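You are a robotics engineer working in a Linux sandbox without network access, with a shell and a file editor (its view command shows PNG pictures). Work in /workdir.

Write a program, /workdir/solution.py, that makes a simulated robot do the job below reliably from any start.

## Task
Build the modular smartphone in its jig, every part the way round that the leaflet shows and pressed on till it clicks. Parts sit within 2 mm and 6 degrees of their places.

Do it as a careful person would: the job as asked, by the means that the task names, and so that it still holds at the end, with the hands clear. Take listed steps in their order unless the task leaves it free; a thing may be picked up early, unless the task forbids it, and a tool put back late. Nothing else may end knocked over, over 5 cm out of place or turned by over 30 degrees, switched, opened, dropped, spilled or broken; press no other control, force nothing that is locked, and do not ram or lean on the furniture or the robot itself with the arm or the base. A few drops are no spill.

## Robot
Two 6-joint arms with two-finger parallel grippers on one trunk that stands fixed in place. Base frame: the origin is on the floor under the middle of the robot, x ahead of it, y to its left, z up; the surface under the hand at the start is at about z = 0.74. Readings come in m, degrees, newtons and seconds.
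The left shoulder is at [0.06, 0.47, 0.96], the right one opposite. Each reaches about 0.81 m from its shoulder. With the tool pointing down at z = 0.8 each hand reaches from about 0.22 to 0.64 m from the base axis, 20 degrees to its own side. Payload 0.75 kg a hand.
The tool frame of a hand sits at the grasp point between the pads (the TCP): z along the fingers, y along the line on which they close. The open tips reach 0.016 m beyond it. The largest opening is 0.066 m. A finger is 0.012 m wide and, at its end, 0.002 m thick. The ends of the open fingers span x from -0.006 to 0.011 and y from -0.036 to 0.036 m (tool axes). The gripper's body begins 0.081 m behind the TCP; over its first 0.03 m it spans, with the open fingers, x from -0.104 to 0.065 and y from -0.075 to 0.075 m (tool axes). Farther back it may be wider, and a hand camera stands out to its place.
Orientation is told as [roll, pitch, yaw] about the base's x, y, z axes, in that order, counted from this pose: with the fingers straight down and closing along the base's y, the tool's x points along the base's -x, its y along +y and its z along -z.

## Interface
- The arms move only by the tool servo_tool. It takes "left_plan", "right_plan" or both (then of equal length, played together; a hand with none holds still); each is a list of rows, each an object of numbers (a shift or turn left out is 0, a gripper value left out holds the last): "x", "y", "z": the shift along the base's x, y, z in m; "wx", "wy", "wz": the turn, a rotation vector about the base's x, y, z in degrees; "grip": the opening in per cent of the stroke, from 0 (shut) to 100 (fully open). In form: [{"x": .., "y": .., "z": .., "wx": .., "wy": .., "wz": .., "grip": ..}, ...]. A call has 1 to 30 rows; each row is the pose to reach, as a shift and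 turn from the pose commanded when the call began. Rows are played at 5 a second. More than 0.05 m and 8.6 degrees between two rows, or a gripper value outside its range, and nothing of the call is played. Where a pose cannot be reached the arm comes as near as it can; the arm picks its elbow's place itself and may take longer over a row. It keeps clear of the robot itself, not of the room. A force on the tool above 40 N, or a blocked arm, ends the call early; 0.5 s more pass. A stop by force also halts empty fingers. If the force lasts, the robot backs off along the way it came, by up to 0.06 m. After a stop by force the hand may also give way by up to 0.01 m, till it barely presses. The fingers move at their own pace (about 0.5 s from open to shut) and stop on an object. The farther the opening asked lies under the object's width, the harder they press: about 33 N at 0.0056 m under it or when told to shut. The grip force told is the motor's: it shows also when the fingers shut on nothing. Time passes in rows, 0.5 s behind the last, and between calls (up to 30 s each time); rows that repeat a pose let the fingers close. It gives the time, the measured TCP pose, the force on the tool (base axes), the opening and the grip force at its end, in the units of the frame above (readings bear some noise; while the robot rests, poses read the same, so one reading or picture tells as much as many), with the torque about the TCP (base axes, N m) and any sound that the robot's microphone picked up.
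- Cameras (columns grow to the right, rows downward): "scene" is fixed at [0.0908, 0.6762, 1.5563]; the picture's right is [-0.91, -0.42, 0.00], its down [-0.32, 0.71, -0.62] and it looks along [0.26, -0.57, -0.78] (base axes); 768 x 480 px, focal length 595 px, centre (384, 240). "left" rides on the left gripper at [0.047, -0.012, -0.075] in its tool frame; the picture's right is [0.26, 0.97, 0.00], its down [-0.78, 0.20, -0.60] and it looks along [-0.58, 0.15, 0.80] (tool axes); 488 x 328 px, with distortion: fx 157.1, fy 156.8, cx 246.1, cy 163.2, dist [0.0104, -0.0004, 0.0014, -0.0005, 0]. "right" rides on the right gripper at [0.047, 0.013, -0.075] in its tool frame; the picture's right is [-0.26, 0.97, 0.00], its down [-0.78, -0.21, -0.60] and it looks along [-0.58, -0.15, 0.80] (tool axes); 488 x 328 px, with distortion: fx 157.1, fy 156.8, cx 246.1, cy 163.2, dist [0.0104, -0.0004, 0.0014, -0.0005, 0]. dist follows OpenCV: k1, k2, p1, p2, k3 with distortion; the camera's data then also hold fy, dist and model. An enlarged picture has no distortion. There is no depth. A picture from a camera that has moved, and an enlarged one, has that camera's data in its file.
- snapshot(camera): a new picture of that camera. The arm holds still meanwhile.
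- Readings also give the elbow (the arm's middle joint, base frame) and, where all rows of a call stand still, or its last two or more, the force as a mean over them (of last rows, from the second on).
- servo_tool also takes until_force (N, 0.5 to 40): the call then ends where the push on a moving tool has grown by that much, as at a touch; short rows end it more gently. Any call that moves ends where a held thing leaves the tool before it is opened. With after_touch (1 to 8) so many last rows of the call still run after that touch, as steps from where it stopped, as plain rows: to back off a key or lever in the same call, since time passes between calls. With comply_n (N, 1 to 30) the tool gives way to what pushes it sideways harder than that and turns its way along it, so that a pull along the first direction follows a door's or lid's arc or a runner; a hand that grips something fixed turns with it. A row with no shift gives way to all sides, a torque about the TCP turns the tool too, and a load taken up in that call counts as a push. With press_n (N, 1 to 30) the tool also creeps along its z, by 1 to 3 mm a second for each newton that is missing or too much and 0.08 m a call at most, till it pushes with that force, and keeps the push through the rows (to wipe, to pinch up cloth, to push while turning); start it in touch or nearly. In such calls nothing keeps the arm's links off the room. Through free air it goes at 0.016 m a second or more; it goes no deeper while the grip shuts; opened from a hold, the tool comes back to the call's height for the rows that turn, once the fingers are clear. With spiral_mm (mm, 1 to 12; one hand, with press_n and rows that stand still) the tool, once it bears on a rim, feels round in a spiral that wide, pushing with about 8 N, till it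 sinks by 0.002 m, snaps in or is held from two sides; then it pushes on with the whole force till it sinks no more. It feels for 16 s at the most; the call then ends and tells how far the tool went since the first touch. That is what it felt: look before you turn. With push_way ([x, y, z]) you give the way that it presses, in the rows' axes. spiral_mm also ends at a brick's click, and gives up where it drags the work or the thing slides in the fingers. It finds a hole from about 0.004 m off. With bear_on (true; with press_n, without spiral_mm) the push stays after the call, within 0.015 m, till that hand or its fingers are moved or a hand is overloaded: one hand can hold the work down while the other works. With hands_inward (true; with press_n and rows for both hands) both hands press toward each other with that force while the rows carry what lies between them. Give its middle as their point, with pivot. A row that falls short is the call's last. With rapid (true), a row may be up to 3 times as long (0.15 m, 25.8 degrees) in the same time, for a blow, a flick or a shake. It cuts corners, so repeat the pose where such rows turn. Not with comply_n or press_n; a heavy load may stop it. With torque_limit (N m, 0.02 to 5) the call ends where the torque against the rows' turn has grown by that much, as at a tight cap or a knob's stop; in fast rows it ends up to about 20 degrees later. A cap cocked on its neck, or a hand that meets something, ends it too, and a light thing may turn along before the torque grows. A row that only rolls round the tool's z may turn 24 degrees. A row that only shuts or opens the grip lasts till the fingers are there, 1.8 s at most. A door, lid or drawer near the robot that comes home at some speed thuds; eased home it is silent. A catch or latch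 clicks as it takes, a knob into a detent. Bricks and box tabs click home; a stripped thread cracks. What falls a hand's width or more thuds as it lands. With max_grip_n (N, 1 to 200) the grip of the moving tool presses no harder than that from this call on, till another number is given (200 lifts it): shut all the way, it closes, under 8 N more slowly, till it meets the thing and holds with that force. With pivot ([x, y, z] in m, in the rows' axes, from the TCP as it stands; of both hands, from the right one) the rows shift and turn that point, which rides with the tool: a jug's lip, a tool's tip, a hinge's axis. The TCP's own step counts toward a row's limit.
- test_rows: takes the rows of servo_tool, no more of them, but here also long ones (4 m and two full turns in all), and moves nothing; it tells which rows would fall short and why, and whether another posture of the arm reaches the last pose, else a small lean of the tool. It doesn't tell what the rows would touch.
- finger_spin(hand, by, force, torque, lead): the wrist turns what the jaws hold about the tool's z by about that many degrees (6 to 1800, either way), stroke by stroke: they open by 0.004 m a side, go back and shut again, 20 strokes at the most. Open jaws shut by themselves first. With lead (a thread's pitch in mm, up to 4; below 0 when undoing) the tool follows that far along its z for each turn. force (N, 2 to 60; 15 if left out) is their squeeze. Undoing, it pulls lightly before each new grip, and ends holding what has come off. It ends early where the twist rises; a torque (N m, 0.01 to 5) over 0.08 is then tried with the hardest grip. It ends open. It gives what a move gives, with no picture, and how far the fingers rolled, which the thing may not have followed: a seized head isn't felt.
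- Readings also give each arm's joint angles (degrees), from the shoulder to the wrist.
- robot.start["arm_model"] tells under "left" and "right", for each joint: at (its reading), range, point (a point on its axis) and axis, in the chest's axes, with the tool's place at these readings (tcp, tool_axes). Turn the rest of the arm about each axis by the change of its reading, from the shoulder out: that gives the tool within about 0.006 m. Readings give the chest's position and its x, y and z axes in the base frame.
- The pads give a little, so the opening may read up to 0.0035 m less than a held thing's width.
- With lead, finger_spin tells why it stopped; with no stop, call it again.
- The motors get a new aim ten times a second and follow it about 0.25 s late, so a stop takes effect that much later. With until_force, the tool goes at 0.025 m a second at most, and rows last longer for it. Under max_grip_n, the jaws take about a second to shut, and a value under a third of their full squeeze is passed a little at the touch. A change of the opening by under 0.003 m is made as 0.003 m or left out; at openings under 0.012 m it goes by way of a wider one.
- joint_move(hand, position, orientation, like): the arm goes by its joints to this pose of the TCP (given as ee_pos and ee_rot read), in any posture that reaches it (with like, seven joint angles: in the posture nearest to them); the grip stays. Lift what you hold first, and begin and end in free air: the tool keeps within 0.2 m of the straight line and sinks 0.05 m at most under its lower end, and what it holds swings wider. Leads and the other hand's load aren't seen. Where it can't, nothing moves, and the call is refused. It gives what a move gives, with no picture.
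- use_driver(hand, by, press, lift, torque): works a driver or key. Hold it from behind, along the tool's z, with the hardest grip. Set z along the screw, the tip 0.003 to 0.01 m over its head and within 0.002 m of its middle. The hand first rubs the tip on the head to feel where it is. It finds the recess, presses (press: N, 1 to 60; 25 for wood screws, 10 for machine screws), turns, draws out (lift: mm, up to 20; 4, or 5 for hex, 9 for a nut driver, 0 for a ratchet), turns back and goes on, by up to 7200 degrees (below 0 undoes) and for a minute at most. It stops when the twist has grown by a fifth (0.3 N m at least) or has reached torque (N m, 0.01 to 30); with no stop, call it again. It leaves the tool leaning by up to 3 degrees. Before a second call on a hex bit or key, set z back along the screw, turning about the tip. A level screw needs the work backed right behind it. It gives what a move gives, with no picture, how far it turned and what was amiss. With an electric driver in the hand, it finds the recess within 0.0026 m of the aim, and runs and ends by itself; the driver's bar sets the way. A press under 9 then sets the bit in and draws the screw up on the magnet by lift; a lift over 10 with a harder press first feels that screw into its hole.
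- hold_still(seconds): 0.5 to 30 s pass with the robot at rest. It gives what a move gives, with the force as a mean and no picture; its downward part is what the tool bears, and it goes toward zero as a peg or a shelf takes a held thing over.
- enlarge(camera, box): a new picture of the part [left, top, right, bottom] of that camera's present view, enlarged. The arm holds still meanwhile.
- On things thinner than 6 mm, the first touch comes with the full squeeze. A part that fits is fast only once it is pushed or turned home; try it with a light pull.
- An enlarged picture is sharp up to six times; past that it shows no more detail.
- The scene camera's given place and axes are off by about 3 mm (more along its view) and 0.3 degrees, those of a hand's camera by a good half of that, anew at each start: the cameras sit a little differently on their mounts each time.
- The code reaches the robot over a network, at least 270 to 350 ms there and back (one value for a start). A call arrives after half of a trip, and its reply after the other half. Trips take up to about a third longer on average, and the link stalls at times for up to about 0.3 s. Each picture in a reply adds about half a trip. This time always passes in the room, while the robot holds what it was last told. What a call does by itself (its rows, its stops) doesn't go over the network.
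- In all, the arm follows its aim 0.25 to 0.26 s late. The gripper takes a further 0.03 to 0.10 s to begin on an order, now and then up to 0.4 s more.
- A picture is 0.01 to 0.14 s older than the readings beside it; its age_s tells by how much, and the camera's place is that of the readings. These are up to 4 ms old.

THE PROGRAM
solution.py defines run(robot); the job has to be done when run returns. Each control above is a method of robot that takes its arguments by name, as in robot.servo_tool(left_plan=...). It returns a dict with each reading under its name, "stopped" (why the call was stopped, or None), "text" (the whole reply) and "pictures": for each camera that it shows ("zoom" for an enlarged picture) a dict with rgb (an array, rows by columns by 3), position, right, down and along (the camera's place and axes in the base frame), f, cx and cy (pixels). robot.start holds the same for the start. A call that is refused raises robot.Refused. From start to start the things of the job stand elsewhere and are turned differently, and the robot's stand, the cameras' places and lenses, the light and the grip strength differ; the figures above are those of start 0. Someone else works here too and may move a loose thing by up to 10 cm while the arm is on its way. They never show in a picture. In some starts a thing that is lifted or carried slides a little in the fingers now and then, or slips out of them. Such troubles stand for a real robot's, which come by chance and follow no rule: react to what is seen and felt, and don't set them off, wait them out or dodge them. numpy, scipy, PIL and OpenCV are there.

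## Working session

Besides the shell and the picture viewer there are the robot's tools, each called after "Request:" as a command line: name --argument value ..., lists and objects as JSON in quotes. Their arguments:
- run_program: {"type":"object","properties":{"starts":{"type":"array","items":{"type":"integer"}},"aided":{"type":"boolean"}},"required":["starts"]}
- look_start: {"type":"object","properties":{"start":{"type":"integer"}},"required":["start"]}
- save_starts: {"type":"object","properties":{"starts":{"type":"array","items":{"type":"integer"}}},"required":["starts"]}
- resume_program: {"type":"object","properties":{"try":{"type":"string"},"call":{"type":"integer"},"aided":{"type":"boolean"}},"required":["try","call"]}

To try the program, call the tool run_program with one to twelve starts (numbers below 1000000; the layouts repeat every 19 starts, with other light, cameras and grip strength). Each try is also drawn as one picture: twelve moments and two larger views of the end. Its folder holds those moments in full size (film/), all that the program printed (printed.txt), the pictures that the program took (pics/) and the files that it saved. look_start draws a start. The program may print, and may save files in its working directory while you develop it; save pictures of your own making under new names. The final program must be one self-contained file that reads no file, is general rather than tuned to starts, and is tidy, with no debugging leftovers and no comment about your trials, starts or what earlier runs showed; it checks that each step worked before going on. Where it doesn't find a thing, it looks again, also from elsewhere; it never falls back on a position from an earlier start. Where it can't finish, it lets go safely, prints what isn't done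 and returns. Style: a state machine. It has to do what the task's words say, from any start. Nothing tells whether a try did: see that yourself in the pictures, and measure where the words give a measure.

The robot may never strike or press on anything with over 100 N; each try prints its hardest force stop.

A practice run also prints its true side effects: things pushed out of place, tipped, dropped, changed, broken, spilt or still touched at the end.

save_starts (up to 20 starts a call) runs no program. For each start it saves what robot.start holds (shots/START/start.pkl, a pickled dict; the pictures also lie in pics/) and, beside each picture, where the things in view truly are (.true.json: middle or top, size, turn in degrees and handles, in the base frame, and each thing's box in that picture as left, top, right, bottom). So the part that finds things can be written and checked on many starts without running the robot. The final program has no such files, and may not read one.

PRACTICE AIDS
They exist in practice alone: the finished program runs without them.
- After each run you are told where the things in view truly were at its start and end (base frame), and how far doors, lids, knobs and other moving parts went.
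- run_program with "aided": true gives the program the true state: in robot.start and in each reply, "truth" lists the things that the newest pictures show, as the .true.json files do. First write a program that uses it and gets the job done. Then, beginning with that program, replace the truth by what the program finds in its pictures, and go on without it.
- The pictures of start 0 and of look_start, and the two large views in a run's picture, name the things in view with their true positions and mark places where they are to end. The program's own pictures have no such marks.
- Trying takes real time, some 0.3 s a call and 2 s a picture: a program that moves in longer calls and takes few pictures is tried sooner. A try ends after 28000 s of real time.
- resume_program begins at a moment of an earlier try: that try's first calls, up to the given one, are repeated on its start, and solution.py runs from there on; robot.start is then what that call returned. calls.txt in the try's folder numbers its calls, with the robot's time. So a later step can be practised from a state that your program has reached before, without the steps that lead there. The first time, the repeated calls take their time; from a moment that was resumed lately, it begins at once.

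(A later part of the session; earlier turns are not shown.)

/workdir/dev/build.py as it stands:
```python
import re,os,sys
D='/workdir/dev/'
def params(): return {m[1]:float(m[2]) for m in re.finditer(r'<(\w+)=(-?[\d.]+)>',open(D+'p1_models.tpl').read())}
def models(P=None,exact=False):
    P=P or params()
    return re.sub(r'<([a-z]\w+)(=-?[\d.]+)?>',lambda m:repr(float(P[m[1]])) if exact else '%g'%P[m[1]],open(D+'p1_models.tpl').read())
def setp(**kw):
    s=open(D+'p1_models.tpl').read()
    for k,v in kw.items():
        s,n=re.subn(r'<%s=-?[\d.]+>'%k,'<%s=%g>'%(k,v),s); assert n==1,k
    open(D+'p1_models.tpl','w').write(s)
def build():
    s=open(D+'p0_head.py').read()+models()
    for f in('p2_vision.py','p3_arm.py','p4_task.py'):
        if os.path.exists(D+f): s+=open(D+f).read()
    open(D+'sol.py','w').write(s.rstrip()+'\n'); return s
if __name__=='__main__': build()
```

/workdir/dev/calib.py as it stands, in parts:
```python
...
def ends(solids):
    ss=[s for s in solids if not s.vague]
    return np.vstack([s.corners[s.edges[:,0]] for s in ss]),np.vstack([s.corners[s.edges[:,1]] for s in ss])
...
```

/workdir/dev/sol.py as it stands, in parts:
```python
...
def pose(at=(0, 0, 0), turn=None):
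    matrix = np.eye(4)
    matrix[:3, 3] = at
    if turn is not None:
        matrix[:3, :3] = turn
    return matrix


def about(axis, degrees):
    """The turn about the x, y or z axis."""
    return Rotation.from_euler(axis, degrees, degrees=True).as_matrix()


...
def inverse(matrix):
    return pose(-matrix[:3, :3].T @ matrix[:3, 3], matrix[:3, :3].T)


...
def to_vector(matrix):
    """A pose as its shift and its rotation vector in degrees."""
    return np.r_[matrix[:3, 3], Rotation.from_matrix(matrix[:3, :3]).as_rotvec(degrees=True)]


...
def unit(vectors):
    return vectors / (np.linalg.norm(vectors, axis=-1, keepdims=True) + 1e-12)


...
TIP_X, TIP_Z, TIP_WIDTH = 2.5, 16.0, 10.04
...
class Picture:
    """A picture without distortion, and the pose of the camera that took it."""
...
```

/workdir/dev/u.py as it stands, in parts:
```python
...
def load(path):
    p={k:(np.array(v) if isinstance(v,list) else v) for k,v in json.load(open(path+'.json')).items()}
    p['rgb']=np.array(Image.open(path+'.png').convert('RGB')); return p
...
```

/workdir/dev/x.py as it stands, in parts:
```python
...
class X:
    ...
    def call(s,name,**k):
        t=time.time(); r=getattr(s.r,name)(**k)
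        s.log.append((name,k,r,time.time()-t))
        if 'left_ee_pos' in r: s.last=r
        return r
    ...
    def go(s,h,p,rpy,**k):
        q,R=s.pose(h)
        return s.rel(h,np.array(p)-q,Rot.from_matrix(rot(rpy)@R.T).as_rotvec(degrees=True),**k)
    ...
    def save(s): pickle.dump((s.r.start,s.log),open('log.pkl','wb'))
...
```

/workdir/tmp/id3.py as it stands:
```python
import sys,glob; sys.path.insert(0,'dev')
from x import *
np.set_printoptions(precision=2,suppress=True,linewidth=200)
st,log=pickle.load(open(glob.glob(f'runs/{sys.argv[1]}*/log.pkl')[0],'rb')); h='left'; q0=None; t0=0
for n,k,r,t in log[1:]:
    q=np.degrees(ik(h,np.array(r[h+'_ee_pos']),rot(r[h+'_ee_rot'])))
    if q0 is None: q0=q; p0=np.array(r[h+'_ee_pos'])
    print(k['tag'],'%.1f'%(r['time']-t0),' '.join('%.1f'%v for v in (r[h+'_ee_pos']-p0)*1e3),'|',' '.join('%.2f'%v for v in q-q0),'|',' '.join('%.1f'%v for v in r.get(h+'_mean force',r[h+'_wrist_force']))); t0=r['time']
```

```bash
cd /workdir; python tmp/id3.py 010
```

```text
hold 3.3 0.0 0.0 0.0 | 0.00 0.00 0.00 0.00 0.00 0.00 | -3.9 3.3 0.1
hold 1.5 0.2 -0.2 0.1 | -0.00 0.05 -0.10 0.00 0.05 -0.00 | -3.8 3.0 0.1
hold 1.5 0.5 -0.3 0.1 | 0.01 0.10 -0.19 0.00 0.09 0.01 | -3.9 2.9 0.4
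hold 1.4 0.8 -0.5 0.1 | 0.05 0.12 -0.23 -0.08 0.04 0.08 | -3.1 2.8 0.5
hold 1.5 0.9 -0.6 0.1 | 0.05 0.15 -0.27 -0.08 0.06 0.08 | -3.2 2.5 0.3
hold 1.5 1.1 -0.6 0.2 | 0.04 0.12 -0.25 -0.01 -0.01 0.04 | -2.9 2.4 0.3
hold 1.5 1.3 -0.7 0.2 | 0.05 0.16 -0.32 -0.01 0.02 0.05 | -2.6 1.9 0.1
hold 1.4 1.2 -0.5 0.3 | 0.06 0.11 -0.26 -0.01 0.00 0.06 | -2.3 1.9 0.6
zero3 1.5 1.3 -0.6 0.3 | 0.05 0.14 -0.30 -0.01 0.02 0.06 | -2.1 1.8 0.1
zero3 1.5 1.4 -0.6 0.3 | 0.06 0.15 -0.33 -0.01 0.03 0.06 | -2.1 1.7 0.4
zero3 1.4 1.5 -0.6 0.3 | 0.07 0.17 -0.35 -0.01 0.04 0.07 | -2.1 1.6 0.5
zero3 1.5 1.6 -0.7 0.2 | 0.07 0.20 -0.39 -0.01 0.05 0.07 | -1.6 1.4 0.5
zero3 1.4 1.7 -0.7 0.2 | 0.11 0.17 -0.34 -0.09 -0.04 0.14 | -1.2 1.5 0.5
zero3 1.5 1.8 -0.5 0.2 | 0.13 0.16 -0.32 -0.09 -0.05 0.16 | -1.7 1.2 0.6
zero3 1.5 1.9 -0.5 0.2 | 0.14 0.17 -0.34 -0.09 -0.04 0.17 | -1.4 1.4 0.3
zero3 1.4 1.9 -0.5 0.1 | 0.14 0.18 -0.33 -0.09 -0.06 0.17 | -1.6 1.1 0.3
hold 1.5 2.0 -0.5 0.1 | 0.15 0.19 -0.36 -0.09 -0.05 0.18 | -1.1 1.0 0.5
hold 1.5 2.0 -0.5 0.0 | 0.15 0.20 -0.35 -0.09 -0.06 0.18 | -1.3 0.9 0.3
x.1 1.5 1.9 -0.4 0.1 | 0.12 0.21 -0.39 -0.01 0.03 0.12 | -3.0 2.5 0.0
x.1 1.4 2.3 -0.9 -1.0 | 0.14 0.46 -0.58 -0.08 0.06 0.16 | -4.1 3.3 -0.1
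x.1 1.5 2.5 -1.0 -0.9 | 0.12 0.44 -0.58 -0.01 -0.00 0.12 | -3.8 3.4 0.2
x.1 1.4 2.6 -1.1 -0.8 | 0.11 0.46 -0.63 -0.01 0.03 0.12 | -2.6 2.3 -0.1
x.1 1.5 2.3 -0.9 -0.7 | 0.11 0.48 -0.68 0.00 0.21 0.10 | -2.7 2.5 -0.1
x.1 1.5 2.5 -1.1 -0.6 | 0.13 0.48 -0.71 -0.08 0.16 0.16 | -3.8 3.0 -0.2
x.1 1.4 2.9 -1.5 -0.3 | 0.13 0.47 -0.76 -0.09 0.07 0.16 | -1.8 1.9 0.2
x.1 1.5 3.1 -1.6 -0.4 | 0.14 0.52 -0.82 -0.09 0.09 0.17 | -3.7 3.1 0.1
x.1 1.5 3.2 -1.7 -0.4 | 0.14 0.55 -0.86 -0.09 0.11 0.17 | -3.5 3.1 0.2
x.1 1.4 3.4 -1.8 -0.3 | 0.15 0.58 -0.94 -0.09 0.15 0.18 | -3.1 2.7 0.4
hold 1.5 3.6 -1.9 -0.4 | 0.16 0.63 -1.00 -0.09 0.17 0.18 | -2.9 2.6 0.4
hold 1.4 3.7 -2.0 -0.4 | 0.13 0.61 -0.96 -0.01 0.08 0.13 | -2.9 2.2 0.2
x.5 1.5 3.8 -2.0 -0.4 | 0.13 0.62 -0.99 -0.01 0.09 0.14 | -2.6 2.3 0.2
x.5 1.4 3.5 -2.1 -1.3 | 0.10 0.75 -1.03 -0.01 0.14 0.10 | -4.3 3.8 -0.2
x.5 1.5 3.7 -2.2 -1.8 | 0.13 0.87 -1.14 -0.08 0.20 0.16 | -4.3 3.4 -0.2
x.5 1.4 3.9 -2.3 -1.7 | 0.14 0.91 -1.22 -0.08 0.25 0.17 | -3.7 3.3 0.1
x.5 1.5 4.3 -2.5 -1.2 | 0.13 0.90 -1.31 -0.01 0.27 0.13 | -3.6 2.8 0.4
x.5 1.4 4.5 -2.5 -1.0 | 0.17 0.96 -1.46 -0.08 0.43 0.20 | -4.3 3.9 -0.4
x.5 1.5 5.0 -3.0 -1.2 | 0.17 1.11 -1.68 -0.08 0.50 0.29 | -4.5 3.7 -0.1
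x.5 1.4 5.2 -3.1 -1.1 | 0.17 1.14 -1.75 -0.08 0.54 0.20 | -4.1 3.1 -0.0
x.5 1.5 5.4 -3.1 -1.9 | 0.19 1.23 -1.74 -0.08 0.44 0.22 | -4.5 3.5 -0.2
x.5 1.5 6.6 -2.9 -1.4 | 0.30 1.33 -2.03 -0.08 0.62 0.43 | -4.5 3.7 0.1
x.5 1.4 6.9 -2.9 -1.3 | 0.33 1.37 -2.11 -0.08 0.67 0.45 | -4.2 3.3 -0.1
x.5 1.5 7.1 -3.0 -1.2 | 0.33 1.40 -2.19 -0.08 0.72 0.46 | -3.9 2.9 0.1
x.5 1.4 7.1 -3.1 -2.3 | 0.32 1.49 -2.12 -0.08 0.56 0.45 | -4.7 3.5 -0.1
x.5 1.5 7.4 -3.2 -1.9 | 0.34 1.52 -2.25 -0.08 0.66 0.47 | -4.5 3.2 -0.0
x.5 1.5 8.8 -3.4 -0.9 | 0.43 1.67 -2.71 -0.08 0.98 0.56 | -4.8 4.0 -0.2
x.5 1.4 9.7 -3.3 -0.6 | 0.51 1.77 -2.94 -0.08 1.11 0.63 | -4.4 3.4 -0.1
hold 1.5 10.0 -3.4 -0.5 | 0.53 1.81 -3.04 -0.07 1.16 0.65 | -4.4 3.5 -0.0
hold 1.5 10.2 -3.4 -0.4 | 0.54 1.83 -3.10 -0.07 1.20 0.66 | -3.8 2.9 -0.1
z-.5 1.4 10.5 -3.7 -0.4 | 0.54 1.82 -3.08 -0.08 1.05 0.67 | -3.0 2.2 0.9
z-.5 1.5 11.0 -4.0 -0.6 | 0.56 1.85 -3.09 -0.09 0.89 0.69 | -2.4 1.6 0.6
z-.5 1.5 11.2 -4.1 -0.7 | 0.57 1.90 -3.15 -0.09 0.91 0.69 | -1.5 1.4 0.6
z-.5 1.4 11.3 -4.0 -0.8 | 0.58 1.91 -3.15 -0.09 0.89 0.71 | -1.7 1.2 0.5
z-.5 1.5 11.5 -4.4 -1.1 | 0.57 1.91 -3.10 -0.10 0.69 0.70 | -1.9 1.2 0.9
z-.5 1.4 11.8 -4.5 -1.7 | 0.58 2.01 -3.14 -0.10 0.64 0.71 | -2.2 1.5 1.1
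z-.5 1.5 11.9 -4.5 -1.9 | 0.59 2.04 -3.15 -0.10 0.62 0.72 | -1.6 1.2 0.6
z-.5 1.5 12.5 -4.9 -2.2 | 0.60 2.10 -3.20 -0.11 0.47 0.74 | 0.5 -0.4 1.2
z-.5 1.4 12.4 -4.8 -2.6 | 0.61 2.11 -3.12 -0.11 0.39 0.74 | 1.1 -1.6 1.3
z-.5 1.5 12.2 -4.6 -3.0 | 0.61 2.08 -3.00 -0.11 0.29 0.74 | -0.4 0.0 1.2
z-.5 1.5 12.5 -4.8 -3.3 | 0.62 2.08 -2.93 -0.12 0.08 0.76 | -0.1 -0.3 1.3
z-.5 1.4 12.7 -4.5 -3.9 | 0.66 2.11 -2.87 -0.12 -0.01 0.80 | 0.8 -0.8 1.6
z-.5 1.5 12.5 -4.3 -4.2 | 0.66 2.08 -2.75 -0.12 -0.10 0.80 | 0.7 -0.6 1.2
z-.5 1.5 12.4 -4.4 -4.8 | 0.61 2.16 -2.78 -0.04 -0.09 0.73 | 0.4 -0.9 1.2
z-.5 1.4 12.3 -4.3 -5.0 | 0.64 2.20 -2.80 -0.11 -0.03 0.78 | -0.5 -0.0 1.6
z-.5 1.5 12.3 -4.1 -7.2 | 0.65 2.43 -2.75 -0.10 -0.17 0.79 | -1.2 0.9 0.9
z-.5 1.5 12.3 -4.0 -7.3 | 0.66 2.42 -2.72 -0.10 -0.19 0.80 | -1.3 1.1 0.9
z-.5 1.5 12.4 -4.1 -7.5 | 0.66 2.46 -2.75 -0.10 -0.20 0.80 | -0.5 0.5 0.9
z-.5 1.4 12.7 -4.2 -8.0 | 0.68 2.46 -2.65 -0.11 -0.45 0.82 | -0.4 0.4 1.4
z-.5 1.4 12.7 -4.2 -8.2 | 0.65 2.52 -2.71 -0.03 -0.38 0.76 | -0.9 0.7 1.3
z-.5 1.5 13.1 -4.5 -8.5 | 0.69 2.50 -2.61 -0.12 -0.66 0.84 | 0.6 -0.5 1.3
z-.5 1.5 12.9 -4.5 -8.9 | 0.67 2.60 -2.70 -0.11 -0.53 0.81 | 0.5 -0.8 1.2
z-.5 1.4 12.9 -4.5 -9.2 | 0.67 2.62 -2.67 -0.11 -0.57 0.81 | 0.2 0.1 1.5
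z-.5 1.5 13.0 -4.3 -9.3 | 0.69 2.61 -2.65 -0.11 -0.60 0.74 | -0.2 0.1 1.4
hold 1.4 12.9 -4.2 -9.6 | 0.70 2.61 -2.58 -0.11 -0.66 0.74 | -0.0 -0.0 1.4
hold 1.5 12.6 -4.0 -10.0 | 0.69 2.57 -2.43 -0.11 -0.77 0.73 | -0.7 0.2 1.1
z-.5long 3.3 13.2 -4.2 -11.4 | 0.69 2.74 -2.43 -0.04 -1.01 0.71 | -0.5 -0.2 1.5
z-.5long 3.2 12.9 -3.9 -11.9 | 0.72 2.74 -2.34 -0.11 -1.03 0.77 | -0.4 -0.1 1.4
z-.5long 3.3 12.9 -3.7 -12.7 | 0.74 2.78 -2.24 -0.11 -1.17 0.78 | 0.3 -0.5 1.1
z-.5long 3.3 13.4 -3.8 -13.2 | 0.74 2.85 -2.26 -0.04 -1.29 0.76 | 0.4 -0.4 1.4
z-.5long 3.2 13.1 -3.5 -14.4 | 0.77 3.00 -2.29 -0.10 -1.21 0.81 | -2.0 1.7 0.5
z-.5long 3.3 13.0 -3.5 -15.2 | 0.76 3.14 -2.37 -0.10 -1.12 0.80 | -2.5 2.0 0.6
z-.5long 3.2 13.2 -3.7 -15.7 | 0.76 3.14 -2.26 -0.10 -1.37 0.80 | 0.2 -0.1 1.2
z-.5long 3.3 13.1 -3.5 -16.4 | 0.77 3.16 -2.15 -0.11 -1.50 0.81 | 1.1 -1.4 1.1
z-.5long 3.2 12.9 -3.2 -16.9 | 0.81 3.18 -2.08 -0.18 -1.51 0.88 | 0.8 -1.0 0.9
z-.5long 3.3 12.9 -3.2 -17.0 | 0.78 3.23 -2.15 -0.10 -1.43 0.82 | -2.0 1.8 0.7
hold 1.5 12.9 -3.2 -17.1 | 0.78 3.24 -2.14 -0.10 -1.44 0.82 | -1.9 1.5 1.0
hold 1.4 12.9 -3.2 -17.2 | 0.78 3.25 -2.14 -0.10 -1.46 0.82 | -1.7 1.6 0.8
z-.5uf 1.5 13.3 -3.5 -17.4 | 0.78 3.26 -2.13 -0.11 -1.63 0.83 | 1.1 -0.4 1.0
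z-.5uf 1.4 13.2 -3.5 -17.6 | 0.78 3.26 -2.09 -0.11 -1.67 0.82 | 1.3 -1.1 0.8
z-.5uf 1.5 13.0 -3.4 -18.0 | 0.77 3.26 -1.99 -0.11 -1.76 0.81 | 1.7 -1.1 1.1
z-.5uf 1.4 13.0 -3.2 -18.3 | 0.79 3.25 -1.92 -0.11 -1.82 0.83 | -0.9 0.1 1.1
z-.5uf 1.5 13.0 -3.1 -18.5 | 0.80 3.26 -1.89 -0.11 -1.86 0.84 | -0.7 0.3 0.9
z-.5uf 1.5 13.3 -3.3 -18.7 | 0.80 3.34 -1.99 -0.11 -1.84 0.85 | -0.5 0.1 1.5
z-.5uf 1.4 13.2 -3.3 -18.8 | 0.79 3.33 -1.96 -0.11 -1.86 0.84 | -0.1 0.3 1.2
z-.5uf 1.5 13.1 -3.2 -19.1 | 0.80 3.33 -1.89 -0.11 -1.92 0.84 | -0.1 -0.2 1.1
z-.5uf 1.5 13.2 -3.3 -19.3 | 0.79 3.37 -1.93 -0.11 -1.93 0.84 | -0.4 0.4 1.2
z-.5uf 1.4 13.1 -3.3 -19.6 | 0.79 3.38 -1.88 -0.11 -1.99 0.83 | -1.3 0.6 1.5
hold 1.5 13.1 -3.3 -19.8 | 0.79 3.40 -1.87 -0.11 -2.02 0.83 | -0.9 0.8 1.0
hold 1.4 13.0 -3.2 -20.0 | 0.79 3.39 -1.81 -0.11 -2.07 0.83 | -0.6 0.7 1.3
loop 1.7 12.9 -3.1 -20.0 | 0.78 3.45 -1.92 -0.10 -1.88 0.83 | -0.9 0.7 0.7
loop 1.6 13.3 -3.4 -20.1 | 0.79 3.46 -1.92 -0.11 -2.03 0.84 | -0.3 0.7 0.8
loop 1.7 13.2 -3.3 -20.3 | 0.79 3.45 -1.86 -0.11 -2.08 0.84 | 0.6 -0.3 0.6
loop 1.7 13.3 -3.4 -20.6 | 0.79 3.50 -1.89 -0.11 -2.10 0.84 | 1.2 -0.8 0.6
loop 1.6 12.6 -2.7 -21.4 | 0.80 3.47 -1.67 -0.10 -2.15 0.94 | 1.8 -1.5 0.7
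loop 1.7 12.2 -2.6 -22.2 | 0.77 3.56 -1.66 -0.09 -2.11 0.91 | -2.6 2.3 0.5
loop 1.6 13.1 -3.1 -22.3 | 0.80 3.57 -1.66 -0.11 -2.40 0.95 | 1.2 -1.1 0.5
loop 1.7 12.5 -2.7 -22.5 | 0.82 3.60 -1.66 -0.17 -2.21 0.99 | -0.6 0.4 0.7
loop 1.6 12.8 -2.7 -23.3 | 0.82 3.56 -1.43 -0.11 -2.62 0.96 | 1.6 -1.3 0.8
loop 1.7 12.1 -2.2 -23.5 | 0.80 3.60 -1.46 -0.09 -2.34 0.94 | 1.3 -1.0 0.4
hold 1.4 12.0 -2.1 -23.6 | 0.80 3.58 -1.41 -0.09 -2.38 0.94 | 1.2 -0.9 0.3
hold 1.5 11.9 -2.0 -23.8 | 0.80 3.57 -1.35 -0.09 -2.43 0.94 | 0.9 -0.7 0.4
twist 1.6 11.7 -2.2 -24.9 | 0.80 3.61 -1.19 -0.17 -2.70 -0.03 | 0.3 -0.7 0.1
twist 1.7 11.4 -1.5 -24.7 | 0.80 3.61 -1.22 -0.08 -2.45 0.44 | -2.0 1.8 0.4
twist 1.7 11.3 -2.0 -24.5 | 0.81 3.64 -1.32 -0.24 -2.38 0.21 | -3.4 2.5 -0.2
twist 1.6 11.3 -1.5 -24.5 | 0.79 3.67 -1.37 -0.07 -2.22 0.52 | -2.2 2.2 -0.1
twist 1.7 11.7 -2.4 -24.3 | 0.81 3.64 -1.36 -0.24 -2.48 0.51 | -0.7 0.5 0.1
twist 1.7 12.4 -1.6 -24.5 | 0.82 3.64 -1.33 0.06 -2.53 -0.00 | 0.4 -0.4 0.1
twist 1.6 12.6 -1.9 -24.6 | 0.81 3.63 -1.28 0.06 -2.71 0.29 | 0.5 -0.9 0.3
twist 1.7 12.3 -2.1 -24.6 | 0.79 3.66 -1.33 -0.02 -2.61 0.51 | -0.4 0.2 0.5
twist 1.7 11.6 -1.9 -24.3 | 0.78 3.65 -1.38 -0.08 -2.33 0.32 | -2.7 1.8 -0.1
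twist 1.6 12.1 -1.5 -24.0 | 0.80 3.64 -1.43 0.07 -2.29 0.17 | -2.6 1.9 0.5
hold 1.5 12.0 -1.8 -24.0 | 0.79 3.62 -1.39 -0.01 -2.37 0.40 | -2.5 2.1 -0.1
hold 1.4 12.1 -2.0 -23.9 | 0.79 3.65 -1.47 -0.01 -2.32 0.39 | -2.0 1.7 0.4
```

```bash
cd /workdir
python - <<'E'
import pickle,numpy as np
for s in range(19):
    st=pickle.load(open(f'shots/{s}/start.pkl','rb')); m=st['arm_model']['right']; P=np.array(m['point'])
    if s%3==0: print(st['chest position'],st['chest axes'][0],P[1],np.linalg.norm(P[3]-P[1]).round(4),np.linalg.norm(P[5]-P[3]).round(4),np.linalg.norm(m['tcp']-P[5]).round(4),st['pictures']['left']['f'],st['pictures']['right']['f'],st['pictures']['left']['cx'],st['left_ee_pos'],st['right_ee_pos'])
print({k:v for k,v in st['pictures']['left'].items() if k!='rgb'})
E
cat > dev/p3_arm.py <<'E'

# -------------------------------------------------------------------- arms

UPPER_ARM, FOREARM, HAND = 305.9, 300.0, 199.7
STROKE = 66.0
# How far each joint's aim has to lead, in degrees, before the joint overcomes its friction.
STICKING = np.array([0.13, 0.5, 0.3, 0.15, 0.12, 0.4])


class Arm:
    """One arm with its hand and camera.

    tip is the true pose of the middle between the fingertips' ends. It is reckoned from the readings,
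    the joints' offsets that were learnt from pictures, and what the last picture left over.
    """

    def __init__(self, robot, side):
        self.robot, self.side = robot, side
        start = robot.start
        self.shoulder = 1000 * (start["chest position"] + np.array(start["arm_model"][side]["point"][1]) @ start["chest axes"])
        self.offsets, self.shift, self.turn = np.zeros(6), np.eye(4), np.eye(4)
        self.sightings, self.lead = [], np.zeros(6)
        self.tip_in_tool = pose((TIP_X, 0, TIP_Z))
        self.read(start)
        self.first_view = Picture(start["pictures"][side])
        self.mount = inverse(self.forward(self.joints)) @ self.first_view.pose

    def forward(self, joints):
        """The tool's pose for these angles: waist, shoulder, elbow, roll, pitch and twist."""
        upper = about("ZY", joints[:2])
        fore = upper @ about("y", joints[2])
        hand = fore @ about("ZYZ", joints[3:])
        return pose(self.shoulder + UPPER_ARM * upper[:, 2] + FOREARM * fore[:, 2] + HAND * hand[:, 2], hand)

    def backward(self, tool):
        x, y, z = wrist = tool[:3, 3] - HAND * tool[:3, 2] - self.shoulder
        elbow = np.arccos(np.clip((wrist @ wrist - UPPER_ARM ** 2 - FOREARM ** 2) / (2 * UPPER_ARM * FOREARM), -1, 1))
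        lift = np.arctan2(np.hypot(x, y), z) - np.arctan2(FOREARM * np.sin(elbow), UPPER_ARM + FOREARM * np.cos(elbow))
        hand = about("ZY", np.degrees([np.arctan2(y, x), lift + elbow])).T @ tool[:3, :3]
        return np.degrees([np.arctan2(y, x), lift, elbow, np.arctan2(hand[1, 2], hand[0, 2]),
                           np.arccos(hand[2, 2]), np.arctan2(hand[2, 1], -hand[2, 0])])

    def true_tool(self, joints):
        return self.shift @ self.forward(joints + self.offsets) @ self.turn

    def joints_for(self, tip):
        return self.backward(inverse(self.shift) @ tip @ inverse(self.turn @ self.tip_in_tool)) - self.offsets

    @property
    def tip(self):
        return self.true_tool(self.joints) @ self.tip_in_tool

    def read(self, reply):
        side = self.side
        turn = about("xyz", reply[side + "_ee_rot"]) @ np.diag([-1.0, 1.0, -1.0])
        self.joints = self.backward(pose(1000 * np.array(reply[side + "_ee_pos"]), turn))
        self.force = np.array(reply.get(side + "_mean force", reply[side + "_wrist_force"]))
        self.opening = 1000 * reply[side + "_grip_width"]
        self.reply = reply

    def play(self, aims, opening=None, **options):
        """Leads the joints' aim through these angles."""
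        before, aim = self.joints, self.forward(self.joints + self.lead)
        rows = []
        for joints in aims:
            tool = self.forward(joints)
            turn = Rotation.from_matrix(tool[:3, :3] @ aim[:3, :3].T).as_rotvec(degrees=True)
            row = dict(zip(("x", "y", "z", "wx", "wy", "wz"), np.r_[(tool - aim)[:3, 3] / 1000, turn].round(6).tolist()))
            if opening is not None:
                row["grip"] = float(np.clip(100 * opening / STROKE, 0, 100))
            rows.append(row)
        self.read(self.robot.servo_tool(**{self.side + "_plan": rows}, **options))
        lead, moved = aims[-1] - self.joints, self.joints - before
        expected = np.where(np.abs(moved) > 0.25, np.sign(moved) * STICKING, np.clip(lead, -STICKING, STICKING))
        self.lead = expected + (0.0 if np.abs(moved).max() > 3 else 0.5) * np.clip(lead - expected, -0.4, 0.4)

    def step(self, tip, soft=0.12, rows=2, **options):
        """A short move, with each aim ahead by what the joint's friction takes."""
        joints = self.joints_for(tip)
        aim = joints + STICKING * np.clip((joints - self.joints) / soft, -1, 1)
        self.play([aim] * rows, **options)

    def miss(self, tip):
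        """How far the fingertips are from that pose, along and about the base's axes."""
        now = self.tip
        return np.r_[(now - tip)[:3, 3], Rotation.from_matrix(now[:3, :3] @ tip[:3, :3].T).as_rotvec(degrees=True)]

    def travel(self, *tips, pace=30.0, **options):
        """Goes through these poses on straight lines, at pace mm to the row."""
        aims = [self.joints + self.lead]
        for tip in tips:
            start, end = aims[-1], self.joints_for(tip)
            first, last = (self.forward(np.r_[joints[:5], 0]) for joints in (start, end))
            swing = Rotation.from_matrix(last[:3, :3] @ first[:3, :3].T)
            turning = np.degrees(swing.magnitude()) + abs(end[5] - start[5])
            count = int(max(np.linalg.norm((last - first)[:3, 3]) / pace, turning / 7.5)) + 1
            for share in np.arange(1, count + 1) / count:
                between = Rotation.from_rotvec(share * swing.as_rotvec()).as_matrix() @ first[:3, :3]
                joints = self.backward(pose((first + share * (last - first))[:3, 3], between))
                aims.append(np.r_[joints[:5], start[5] + share * (end[5] - start[5])])
        aims = aims[1:] + aims[-1:]
        for first in range(0, len(aims), 30):
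            self.play(aims[first:first + 30], **options)
E
sed -i 's/    """The turn about the x, y or z axis."""/    """The turn about the x, y or z axis, or about several in a row."""/' dev/p0_head.py
cat > solution.py <<'E'
import sys; sys.path.insert(0,'/workdir/dev')
from sol import *
import pickle
DOWN=np.diag([-1.,1,-1])
def run(robot):
    a=Arm(robot,'left'); rng=np.random.default_rng(0); out=[]
    for soft,rows in((.12,2),(.05,2),(.25,2),(.12,1)):
        for k in range(6):
            x,y=[(420,140),(330,450),(480,100)][k%3]
            T=pose((x,y,830),about('z',rng.uniform(-60,60))@DOWN)
            a.travel(pose((0,0,40))@T); e=[a.miss(pose((0,0,40))@T)]
            a.travel(pose((0,0,10))@T,pace=10); e.append(a.miss(pose((0,0,10))@T))
            for z in (10,10,5,2,0,0,0,0):
                G=pose((0,0,z))@T; a.step(G,soft,rows); e.append(a.miss(G))
            out.append((soft,rows,k,np.array(e)))
    pickle.dump(out,open('log.pkl','wb'))
E
python dev/build.py
```

```text
[-0.0001, -0.0, 0.9601] [1.0, 0.0, 0.0] [ 0.06 -0.47  0.  ] 0.3059 0.3 0.1997 157.1 157.1 246.1 [0.2683, 0.1099, 1.0765] [0.278, -0.0781, 1.0649]
[0.0001, -0.0, 0.9601] [1.0, -0.0002, 0.0] [ 0.06 -0.47  0.  ] 0.3059 0.3 0.1997 157.1 157.1 246.1 [0.3126, 0.1667, 1.0689] [0.2707, -0.1, 1.0771]
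[0.0001, 0.0001, 0.96] [1.0, -0.0002, 0.0] [ 0.06 -0.47  0.  ] 0.3059 0.3 0.1997 157.1 157.1 246.1 [0.2793, 0.0759, 1.0726] [0.3916, -0.3107, 1.0473]
[-0.0001, 0.0001, 0.96] [1.0, 0.0, 0.0] [ 0.06 -0.47  0.  ] 0.3058 0.3001 0.1997 157.1 157.1 246.1 [0.3097, 0.1723, 1.0769] [0.2798, -0.0719, 1.0858]
[0.0, -0.0001, 0.9601] [1.0, 0.0, 0.0] [ 0.06 -0.47  0.  ] 0.3059 0.3 0.1998 157.1 157.1 246.1 [0.3207, 0.1495, 1.0602] [0.3272, -0.1328, 1.056]
[-0.0, -0.0, 0.9601] [1.0, 0.0, 0.0] [ 0.06 -0.47  0.  ] 0.3059 0.2999 0.1997 157.1 157.1 246.1 [0.3418, 0.0886, 1.02] [0.2695, -0.1045, 1.0586]
[-0.0001, -0.0001, 0.96] [1.0, -0.0002, 0.0] [ 0.06 -0.47  0.  ] 0.3058 0.3 0.1997 157.1 157.1 246.1 [0.4483, 0.3623, 1.0184] [0.3508, -0.0147, 0.9561]
{'position': array([0.4031, 0.3491, 1.0947]), 'right': array([-0.2527,  0.9675,  0.01  ]), 'down': array([0.7887, 0.2   , 0.5814]), 'along': array([ 0.5604,  0.1548, -0.8136]), 'f': 157.1, 'cx': 246.1, 'cy': 163.2, 'fy': 156.8, 'dist': array([ 0.0104, -0.0004,  0.0014, -0.0005,  0.    ]), 'model': 'radial', 'age_s': 0.031}
```

Request:
run_program --starts '[3]' --aided true

```text
start 3: the program crashed; ended at 60 s after 41 calls; force stops 0; side effects: none; picture: runs/011_start3/film.png
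truly, at the start (base frame, m): slim black battery middle [0.3, -0.275, 0.743], turned -71.0 degrees; green logic board middle [0.445, 0.375, 0.754], turned -75.0 degrees; blue socket board middle [0.316, 0.336, 0.755], turned -75.0 degrees; large silver camera middle [0.319, -0.009, 0.755], turned -86.0 degrees; gold camera middle [0.366, 0.416, 0.755], turned -75.0 degrees; small red camera middle [0.323, -0.069, 0.755], turned -86.0 degrees; grey earpiece middle [0.377, 0.357, 0.754], turned -75.0 degrees; black speaker box middle [0.407, -0.118, 0.755], turned -86.0 degrees; white card reader middle [0.351, 0.474, 0.754], turned -75.0 degrees; purple headphone module middle [0.333, -0.129, 0.755], turned -86.0 degrees; copper vibration module middle [0.434, 0.434, 0.754], turned -75.0 degrees; chip shield middle [0.419, 0.492, 0.754], turned -75.0 degrees; amber flex strip middle [0.261, -0.074, 0.755], turned -86.0 degrees; orange back shell middle [0.3, 0.146, 0.751], turned -73.0 degrees; black lens bezel middle [0.29, 0.432, 0.754], turned -75.0 degrees; smartphone frame middle [0.423, 0.14, 0.757], turned -90.0 degrees
truly, at the end (base frame, m): slim black battery middle [0.3, -0.275, 0.743], turned -71.0 degrees; green logic board middle [0.445, 0.375, 0.754], turned -75.0 degrees; blue socket board middle [0.316, 0.336, 0.755], turned -75.0 degrees; large silver camera middle [0.319, -0.009, 0.755], turned -86.0 degrees; gold camera middle [0.366, 0.416, 0.755], turned -75.0 degrees; small red camera middle [0.323, -0.069, 0.755], turned -86.0 degrees; grey earpiece middle [0.377, 0.357, 0.754], turned -75.0 degrees; black speaker box middle [0.407, -0.118, 0.755], turned -86.0 degrees; white card reader middle [0.351, 0.474, 0.754], turned -75.0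 degrees; purple headphone module middle [0.333, -0.129, 0.755], turned -86.0 degrees; copper vibration module middle [0.434, 0.434, 0.754], turned -75.0 degrees; chip shield middle [0.419, 0.492, 0.754], turned -75.0 degrees; amber flex strip middle [0.261, -0.074, 0.755], turned -86.0 degrees; orange back shell middle [0.3, 0.146, 0.751], turned -73.0 degrees; black lens bezel middle [0.29, 0.432, 0.754], turned -75.0 degrees; smartphone frame middle [0.423, 0.14, 0.757], turned -90.0 degrees
Traceback (most recent call last):
  File "solution.py", line 11, in run
    a.travel(pose((0,0,40))@T); e=[a.miss(pose((0,0,40))@T)]
    ~~~~~~~~^^^^^^^^^^^^^^^^^^
  File "/workdir/dev/sol.py", line 574, in travel
    self.play(aims[first:first + 30], **options)
    ~~~~~~~~~^^^^^^^^^^^^^^^^^^^^^^^^^^^^^^^^^^^
  File "/workdir/dev/sol.py", line 543, in play
    self.read(self.robot.servo_tool(**{self.side + "_plan": rows}, **options))
              ~~~~~~~~~~~~~~~~~~~~~^^^^^^^^^^^^^^^^^^^^^^^^^^^^^^^^^^^^^^^^^^
Refused: row 12 steps farther than a row can; nothing moved
```

```bash
cd /workdir; cat > tmp/id4.py <<'E'
import sys,glob,pickle,numpy as np
np.set_printoptions(precision=2,suppress=True,linewidth=200)
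out=pickle.load(open(glob.glob(f'runs/{sys.argv[1]}*/log.pkl')[0],'rb'))
for key in sorted({o[:2] for o in out}):
    E=np.array([o[3] for o in out if o[:2]==key]); print(key)
    print(' xy',np.sqrt((E[...,:2]**2).sum(2).mean(0)),'\n z ',np.sqrt((E[...,2]**2).mean(0)),'mean',E[...,2].mean(0),'\n tilt',np.sqrt((E[...,3:5]**2).sum(2).mean(0)),'yaw',np.sqrt((E[...,5]**2).mean(0)))
E
python tmp/id4.py 011
```

```text
Traceback (most recent call last):
  File "/workdir/tmp/id4.py", line 3, in <module>
    out=pickle.load(open(glob.glob(f'runs/{sys.argv[1]}*/log.pkl')[0],'rb'))
                         ~~~~~~~~~~~~~~~~~~~~~~~~~~~~~~~~~~~~~~~~~^^^
IndexError: list index out of range
```

```bash
cd /workdir; python - <<'E'
s=open('dev/p3_arm.py').read()
i=s.index("    def travel(")
s=s[:i]+'''    def line(self, start, end):
        """Joint angles close together between these two, with the wrist on a straight line."""
        first, last = self.forward(start), self.forward(end)
        path = [start]
        for share in np.linspace(0, 1, 31)[1:]:
            blend = first + share * (last - first)
            axis = unit(blend[:3, 2])
            joints = self.backward(pose(blend[:3, 3] + HAND * (axis - blend[:3, 2]), np.c_[blend[:3, :2], axis]))
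            path.append(np.r_[joints[:5], start[5] + share * (end[5] - start[5])])
        return np.array(path)

    def travel(self, *tips, pace=30.0, **options):
        """Goes through these poses on straight lines, at pace mm to the row."""
        aims = [self.joints + self.lead]
        for tip in tips:
            path = self.line(aims[-1], self.joints_for(tip))
            tools = [self.forward(joints) for joints in path]
            steps = np.array([to_vector(inverse(a) @ b) for a, b in zip(tools, tools[1:])]).reshape(-1, 2, 3)
            rows = np.r_[0, np.cumsum((np.linalg.norm(steps, axis=2) / (pace, 7.0)).max(1))]
            marks = np.linspace(0, rows[-1], int(rows[-1]) + 2)[1:]
            aims += list(np.transpose([np.interp(marks, rows, angles) for angles in path.T]))
        aims = aims[1:] + aims[-1:]
        for first in range(0, len(aims), 30):
            self.play(aims[first:first + 30], **options)
'''
open('dev/p3_arm.py','w').write(s)
E
python dev/build.py
```

```text
(no output)
```

Request:
run_program --starts '[3]' --aided true

```text
start 3: the program ran to its end; ended at 353 s after 240 calls; force stops 0; side effects: none; picture: runs/012_start3/film.png
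truly, at the start (base frame, m): slim black battery middle [0.3, -0.275, 0.743], turned -71.0 degrees; green logic board middle [0.445, 0.375, 0.754], turned -75.0 degrees; blue socket board middle [0.316, 0.336, 0.755], turned -75.0 degrees; large silver camera middle [0.319, -0.009, 0.755], turned -86.0 degrees; gold camera middle [0.366, 0.416, 0.755], turned -75.0 degrees; small red camera middle [0.323, -0.069, 0.755], turned -86.0 degrees; grey earpiece middle [0.377, 0.357, 0.754], turned -75.0 degrees; black speaker box middle [0.407, -0.118, 0.755], turned -86.0 degrees; white card reader middle [0.351, 0.474, 0.754], turned -75.0 degrees; purple headphone module middle [0.333, -0.129, 0.755], turned -86.0 degrees; copper vibration module middle [0.434, 0.434, 0.754], turned -75.0 degrees; chip shield middle [0.419, 0.492, 0.754], turned -75.0 degrees; amber flex strip middle [0.261, -0.074, 0.755], turned -86.0 degrees; orange back shell middle [0.3, 0.146, 0.751], turned -73.0 degrees; black lens bezel middle [0.29, 0.432, 0.754], turned -75.0 degrees; smartphone frame middle [0.423, 0.14, 0.757], turned -90.0 degrees
truly, at the end (base frame, m): slim black battery middle [0.3, -0.275, 0.743], turned -71.0 degrees; green logic board middle [0.445, 0.375, 0.754], turned -75.0 degrees; blue socket board middle [0.316, 0.336, 0.755], turned -75.0 degrees; large silver camera middle [0.319, -0.009, 0.755], turned -86.0 degrees; gold camera middle [0.366, 0.416, 0.755], turned -75.0 degrees; small red camera middle [0.323, -0.069, 0.755], turned -86.0 degrees; grey earpiece middle [0.377, 0.357, 0.754], turned -75.0 degrees; black speaker box middle [0.407, -0.118, 0.755], turned -86.0 degrees; white card reader middle [0.351, 0.474, 0.754], turned -75.0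 degrees; purple headphone module middle [0.333, -0.129, 0.755], turned -86.0 degrees; copper vibration module middle [0.434, 0.434, 0.754], turned -75.0 degrees; chip shield middle [0.419, 0.492, 0.754], turned -75.0 degrees; amber flex strip middle [0.261, -0.074, 0.755], turned -86.0 degrees; orange back shell middle [0.3, 0.146, 0.751], turned -73.0 degrees; black lens bezel middle [0.29, 0.432, 0.754], turned -75.0 degrees; smartphone frame middle [0.423, 0.14, 0.757], turned -90.0 degrees
```

```bash
cd /workdir; python tmp/id4.py 012
```

```text
(0.05, 2)
 xy [5.68 3.17 1.5  1.5  1.27 0.88 0.81 1.01 1.17 1.17] 
 z  [6.09 6.96 1.7  1.46 1.22 1.02 0.46 0.55 0.95 0.41] mean [-1.04  6.25  0.2  -0.56  0.93  0.12  0.04 -0.13 -0.07 -0.24] 
 tilt [1.1  0.89 0.34 0.33 0.24 0.18 0.23 0.22 0.32 0.26] yaw [0.55 0.23 0.37 0.3  0.1  0.11 0.16 0.36 0.26 0.13]
(0.12, 1)
 xy [4.01 3.21 1.64 2.35 1.51 1.29 1.2  1.31 0.97 1.18] 
 z  [5.68 7.34 2.51 1.55 1.51 0.91 1.44 1.16 0.83 0.48] mean [-1.86  6.61  1.17 -0.75 -0.33  0.48  0.4  -0.54 -0.64 -0.29] 
 tilt [0.81 0.88 0.45 0.46 0.35 0.24 0.23 0.27 0.25 0.22] yaw [0.48 0.23 0.26 0.15 0.19 0.16 0.2  0.14 0.12 0.18]
(0.12, 2)
 xy [6.33 3.32 2.1  1.8  1.79 1.26 1.45 1.15 1.07 1.08] 
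 z  [6.32 7.11 1.1  1.15 1.83 1.77 0.78 0.46 0.42 0.49] mean [-1.28  5.88 -0.35 -0.43  1.41  0.78 -0.09  0.02  0.2  -0.35] 
 tilt [0.97 0.87 0.42 0.35 0.34 0.29 0.28 0.25 0.2  0.15] yaw [0.43 0.15 0.13 0.09 0.19 0.11 0.23 0.14 0.12 0.16]
(0.25, 2)
 xy [4.91 2.81 1.22 1.8  2.01 1.31 1.   1.56 0.94 0.84] 
 z  [5.74 5.68 2.1  1.7  2.65 3.   2.54 0.92 0.8  0.68] mean [-1.19  0.99  1.   -0.45  1.82  1.85  1.58 -0.03  0.09  0.02] 
 tilt [2.12 0.61 0.38 0.4  0.6  0.45 0.31 0.38 0.21 0.19] yaw [0.34 0.38 0.21 0.2  0.26 0.2  0.17 0.15 0.16 0.09]
```

```bash
cd /workdir; cat > solution.py <<'E'
import sys; sys.path.insert(0,'/workdir/dev')
from x import *
def run(robot):
    x=X(robot)
    try: body(x,robot)
    finally: x.save()
def body(x,robot):
    x.go('left',[.42,.14,.88],[0,0,0])
    def H(tag):
        for i in range(3): x.call('hold_still',seconds=25); x.log[-1][1]['tag']='-'
        x.log[-1][1]['tag']=tag
    def S(tag,n,rows,**k):
        for i in range(n):
            x.call('servo_tool',left_plan=rows,**k); x.log[-1][1]['tag']='-'; H(tag)
    H('first')
    S('tiny',4,[{'x':1e-6}]*2)
    S('x.05',10,[{'x':.00005}]*2)
    S('loop',8,[{'z':.01},{'z':0}])
    S('uf',5,[{'x':.00005}]*2,until_force=30)
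    S('comply0',3,[{'x':0}]*2,comply_n=30)
    S('comply',4,[{'x':.00005}]*2,comply_n=30)
    S('grip',3,[{'grip':50},{'grip':100}])
E
```

```text
(no output)
```

Request:
run_program --starts '[3]' --aided true

```text
start 3: the program ran to its end; ended at 2999 s after 152 calls; force stops 0; side effects: none; picture: runs/013_start3/film.png
truly, at the start (base frame, m): slim black battery middle [0.3, -0.275, 0.743], turned -71.0 degrees; green logic board middle [0.445, 0.375, 0.754], turned -75.0 degrees; blue socket board middle [0.316, 0.336, 0.755], turned -75.0 degrees; large silver camera middle [0.319, -0.009, 0.755], turned -86.0 degrees; gold camera middle [0.366, 0.416, 0.755], turned -75.0 degrees; small red camera middle [0.323, -0.069, 0.755], turned -86.0 degrees; grey earpiece middle [0.377, 0.357, 0.754], turned -75.0 degrees; black speaker box middle [0.407, -0.118, 0.755], turned -86.0 degrees; white card reader middle [0.351, 0.474, 0.754], turned -75.0 degrees; purple headphone module middle [0.333, -0.129, 0.755], turned -86.0 degrees; copper vibration module middle [0.434, 0.434, 0.754], turned -75.0 degrees; chip shield middle [0.419, 0.492, 0.754], turned -75.0 degrees; amber flex strip middle [0.261, -0.074, 0.755], turned -86.0 degrees; orange back shell middle [0.3, 0.146, 0.751], turned -73.0 degrees; black lens bezel middle [0.29, 0.432, 0.754], turned -75.0 degrees; smartphone frame middle [0.423, 0.14, 0.757], turned -90.0 degrees
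truly, at the end (base frame, m): slim black battery middle [0.3, -0.275, 0.743], turned -71.0 degrees; green logic board middle [0.445, 0.375, 0.754], turned -75.0 degrees; blue socket board middle [0.316, 0.336, 0.755], turned -75.0 degrees; large silver camera middle [0.319, -0.009, 0.755], turned -86.0 degrees; gold camera middle [0.366, 0.416, 0.755], turned -75.0 degrees; small red camera middle [0.323, -0.069, 0.755], turned -86.0 degrees; grey earpiece middle [0.377, 0.357, 0.754], turned -75.0 degrees; black speaker box middle [0.407, -0.118, 0.755], turned -86.0 degrees; white card reader middle [0.351, 0.474, 0.754], turned -75.0 degrees; purple headphone module middle [0.333, -0.129, 0.755], turned -86.0 degrees; copper vibration module middle [0.434, 0.434, 0.754], turned -75.0 degrees; chip shield middle [0.419, 0.492, 0.754], turned -75.0 degrees; amber flex strip middle [0.261, -0.074, 0.755], turned -86.0 degrees; orange back shell middle [0.3, 0.146, 0.751], turned -73.0 degrees; black lens bezel middle [0.29, 0.432, 0.754], turned -75.0 degrees; smartphone frame middle [0.423, 0.14, 0.757], turned -90.0 degrees
```

```bash
cd /workdir; python tmp/id3.py 013 | grep -v '^-'
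```

```text
first 25.9 0.5 0.2 -1.4 | 0.09 0.19 -0.05 -0.07 -0.07 0.11 | -0.4 0.2 0.2
tiny 25.8 0.5 0.4 -1.9 | 0.10 0.21 0.03 -0.07 -0.17 0.23 | -0.0 0.0 0.0
tiny 25.8 0.4 0.6 -2.2 | 0.11 0.19 0.12 -0.07 -0.24 0.24 | 0.0 0.0 0.0
tiny 25.8 0.4 0.6 -2.2 | 0.11 0.19 0.12 -0.07 -0.24 0.24 | 0.0 0.0 0.0
tiny 25.9 0.4 0.6 -2.2 | 0.11 0.19 0.12 -0.07 -0.24 0.24 | -0.0 0.0 0.1
x.05 25.9 0.4 0.6 -2.2 | 0.11 0.19 0.12 -0.07 -0.24 0.24 | -0.0 -0.0 0.0
x.05 25.9 0.4 0.6 -2.2 | 0.11 0.19 0.12 -0.07 -0.24 0.24 | -0.0 0.0 -0.0
x.05 25.8 1.1 -0.3 -2.4 | 0.09 0.41 -0.22 -0.07 -0.12 0.22 | -0.2 0.1 0.1
x.05 25.9 1.2 -0.3 -2.5 | 0.10 0.43 -0.24 -0.07 -0.12 0.22 | -0.0 -0.0 -0.1
x.05 26.0 1.7 -1.3 -2.1 | 0.05 0.60 -0.61 -0.07 0.08 0.18 | -0.2 0.1 0.1
x.05 25.8 2.3 -1.6 -2.1 | 0.07 0.72 -0.81 -0.07 0.17 0.20 | -0.1 0.1 0.1
x.05 25.9 2.3 -1.5 -2.2 | 0.08 0.71 -0.78 -0.07 0.15 0.21 | 0.0 0.0 0.0
x.05 25.8 2.3 -1.5 -2.2 | 0.08 0.71 -0.78 -0.07 0.15 0.21 | 0.1 -0.0 0.1
x.05 25.9 2.6 -1.6 -1.9 | 0.10 0.75 -0.90 -0.07 0.23 0.22 | 0.0 0.0 0.0
x.05 25.9 2.6 -1.6 -1.9 | 0.10 0.75 -0.90 -0.07 0.23 0.22 | -0.0 0.0 0.1
loop 25.8 1.7 -1.0 -2.4 | 0.10 0.63 -0.60 -0.14 0.12 0.26 | 0.1 -0.1 -0.1
loop 25.9 3.3 -0.7 -2.0 | 0.23 0.74 -0.87 -0.07 0.20 0.36 | -0.1 0.0 0.1
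loop 25.8 3.8 -0.6 -2.3 | 0.28 0.82 -0.94 -0.07 0.20 0.40 | -0.1 0.1 0.0
loop 25.8 2.9 -1.2 -2.3 | 0.15 0.77 -0.86 -0.07 0.16 0.28 | 0.1 0.0 -0.0
loop 25.9 2.9 -0.6 -3.0 | 0.23 0.79 -0.75 -0.14 0.11 0.39 | 0.1 -0.1 -0.0
loop 25.9 3.3 -0.7 -2.3 | 0.23 0.76 -0.84 -0.07 0.16 0.36 | -0.1 0.0 -0.0
loop 25.9 2.4 -1.3 -2.8 | 0.11 0.75 -0.72 -0.07 0.05 0.23 | 0.0 0.0 0.0
loop 25.9 2.5 -1.1 -2.6 | 0.13 0.72 -0.71 -0.07 0.07 0.26 | 0.1 -0.0 -0.0
uf 25.9 2.5 -1.1 -2.5 | 0.13 0.71 -0.72 -0.07 0.08 0.26 | 0.1 -0.0 -0.0
uf 25.9 2.5 -1.1 -2.5 | 0.13 0.71 -0.72 -0.07 0.08 0.26 | -0.0 -0.0 0.0
uf 25.9 2.7 -1.2 -2.1 | 0.14 0.72 -0.82 -0.07 0.17 0.26 | 0.0 -0.0 0.0
uf 25.8 2.9 -1.4 -2.7 | 0.14 0.82 -0.87 -0.07 0.12 0.26 | -0.1 0.0 0.1
uf 25.8 2.9 -1.4 -2.8 | 0.14 0.83 -0.86 -0.07 0.11 0.26 | -0.0 0.0 0.0
comply0 25.9 2.9 -1.4 -2.8 | 0.14 0.83 -0.86 -0.07 0.11 0.26 | 0.0 0.0 0.0
comply0 25.8 2.9 -1.4 -2.8 | 0.14 0.83 -0.86 -0.07 0.11 0.26 | 0.0 -0.1 0.0
comply0 25.8 2.9 -1.4 -2.8 | 0.14 0.83 -0.86 -0.07 0.11 0.26 | -0.0 -0.0 -0.0
comply 25.9 2.9 -1.4 -2.8 | 0.14 0.83 -0.86 -0.07 0.11 0.26 | -0.1 -0.1 -0.0
comply 25.9 2.9 -1.4 -2.8 | 0.14 0.83 -0.86 -0.07 0.11 0.26 | 0.0 0.0 -0.1
comply 25.8 2.9 -1.4 -2.8 | 0.14 0.83 -0.86 -0.07 0.11 0.26 | 0.0 0.0 0.0
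comply 25.9 2.9 -1.4 -2.8 | 0.14 0.83 -0.86 -0.07 0.11 0.26 | -0.0 0.0 0.0
grip 25.9 3.8 -1.0 -2.7 | 0.33 0.86 -0.93 -0.30 0.09 0.44 | -0.0 0.0 0.0
grip 25.8 3.7 -1.3 -3.0 | 0.12 0.89 -0.92 0.15 0.03 0.17 | 0.0 0.1 0.0
grip 25.8 3.8 -1.1 -2.7 | 0.23 1.00 -1.18 -0.06 0.40 0.25 | -0.1 -0.0 -0.0
```

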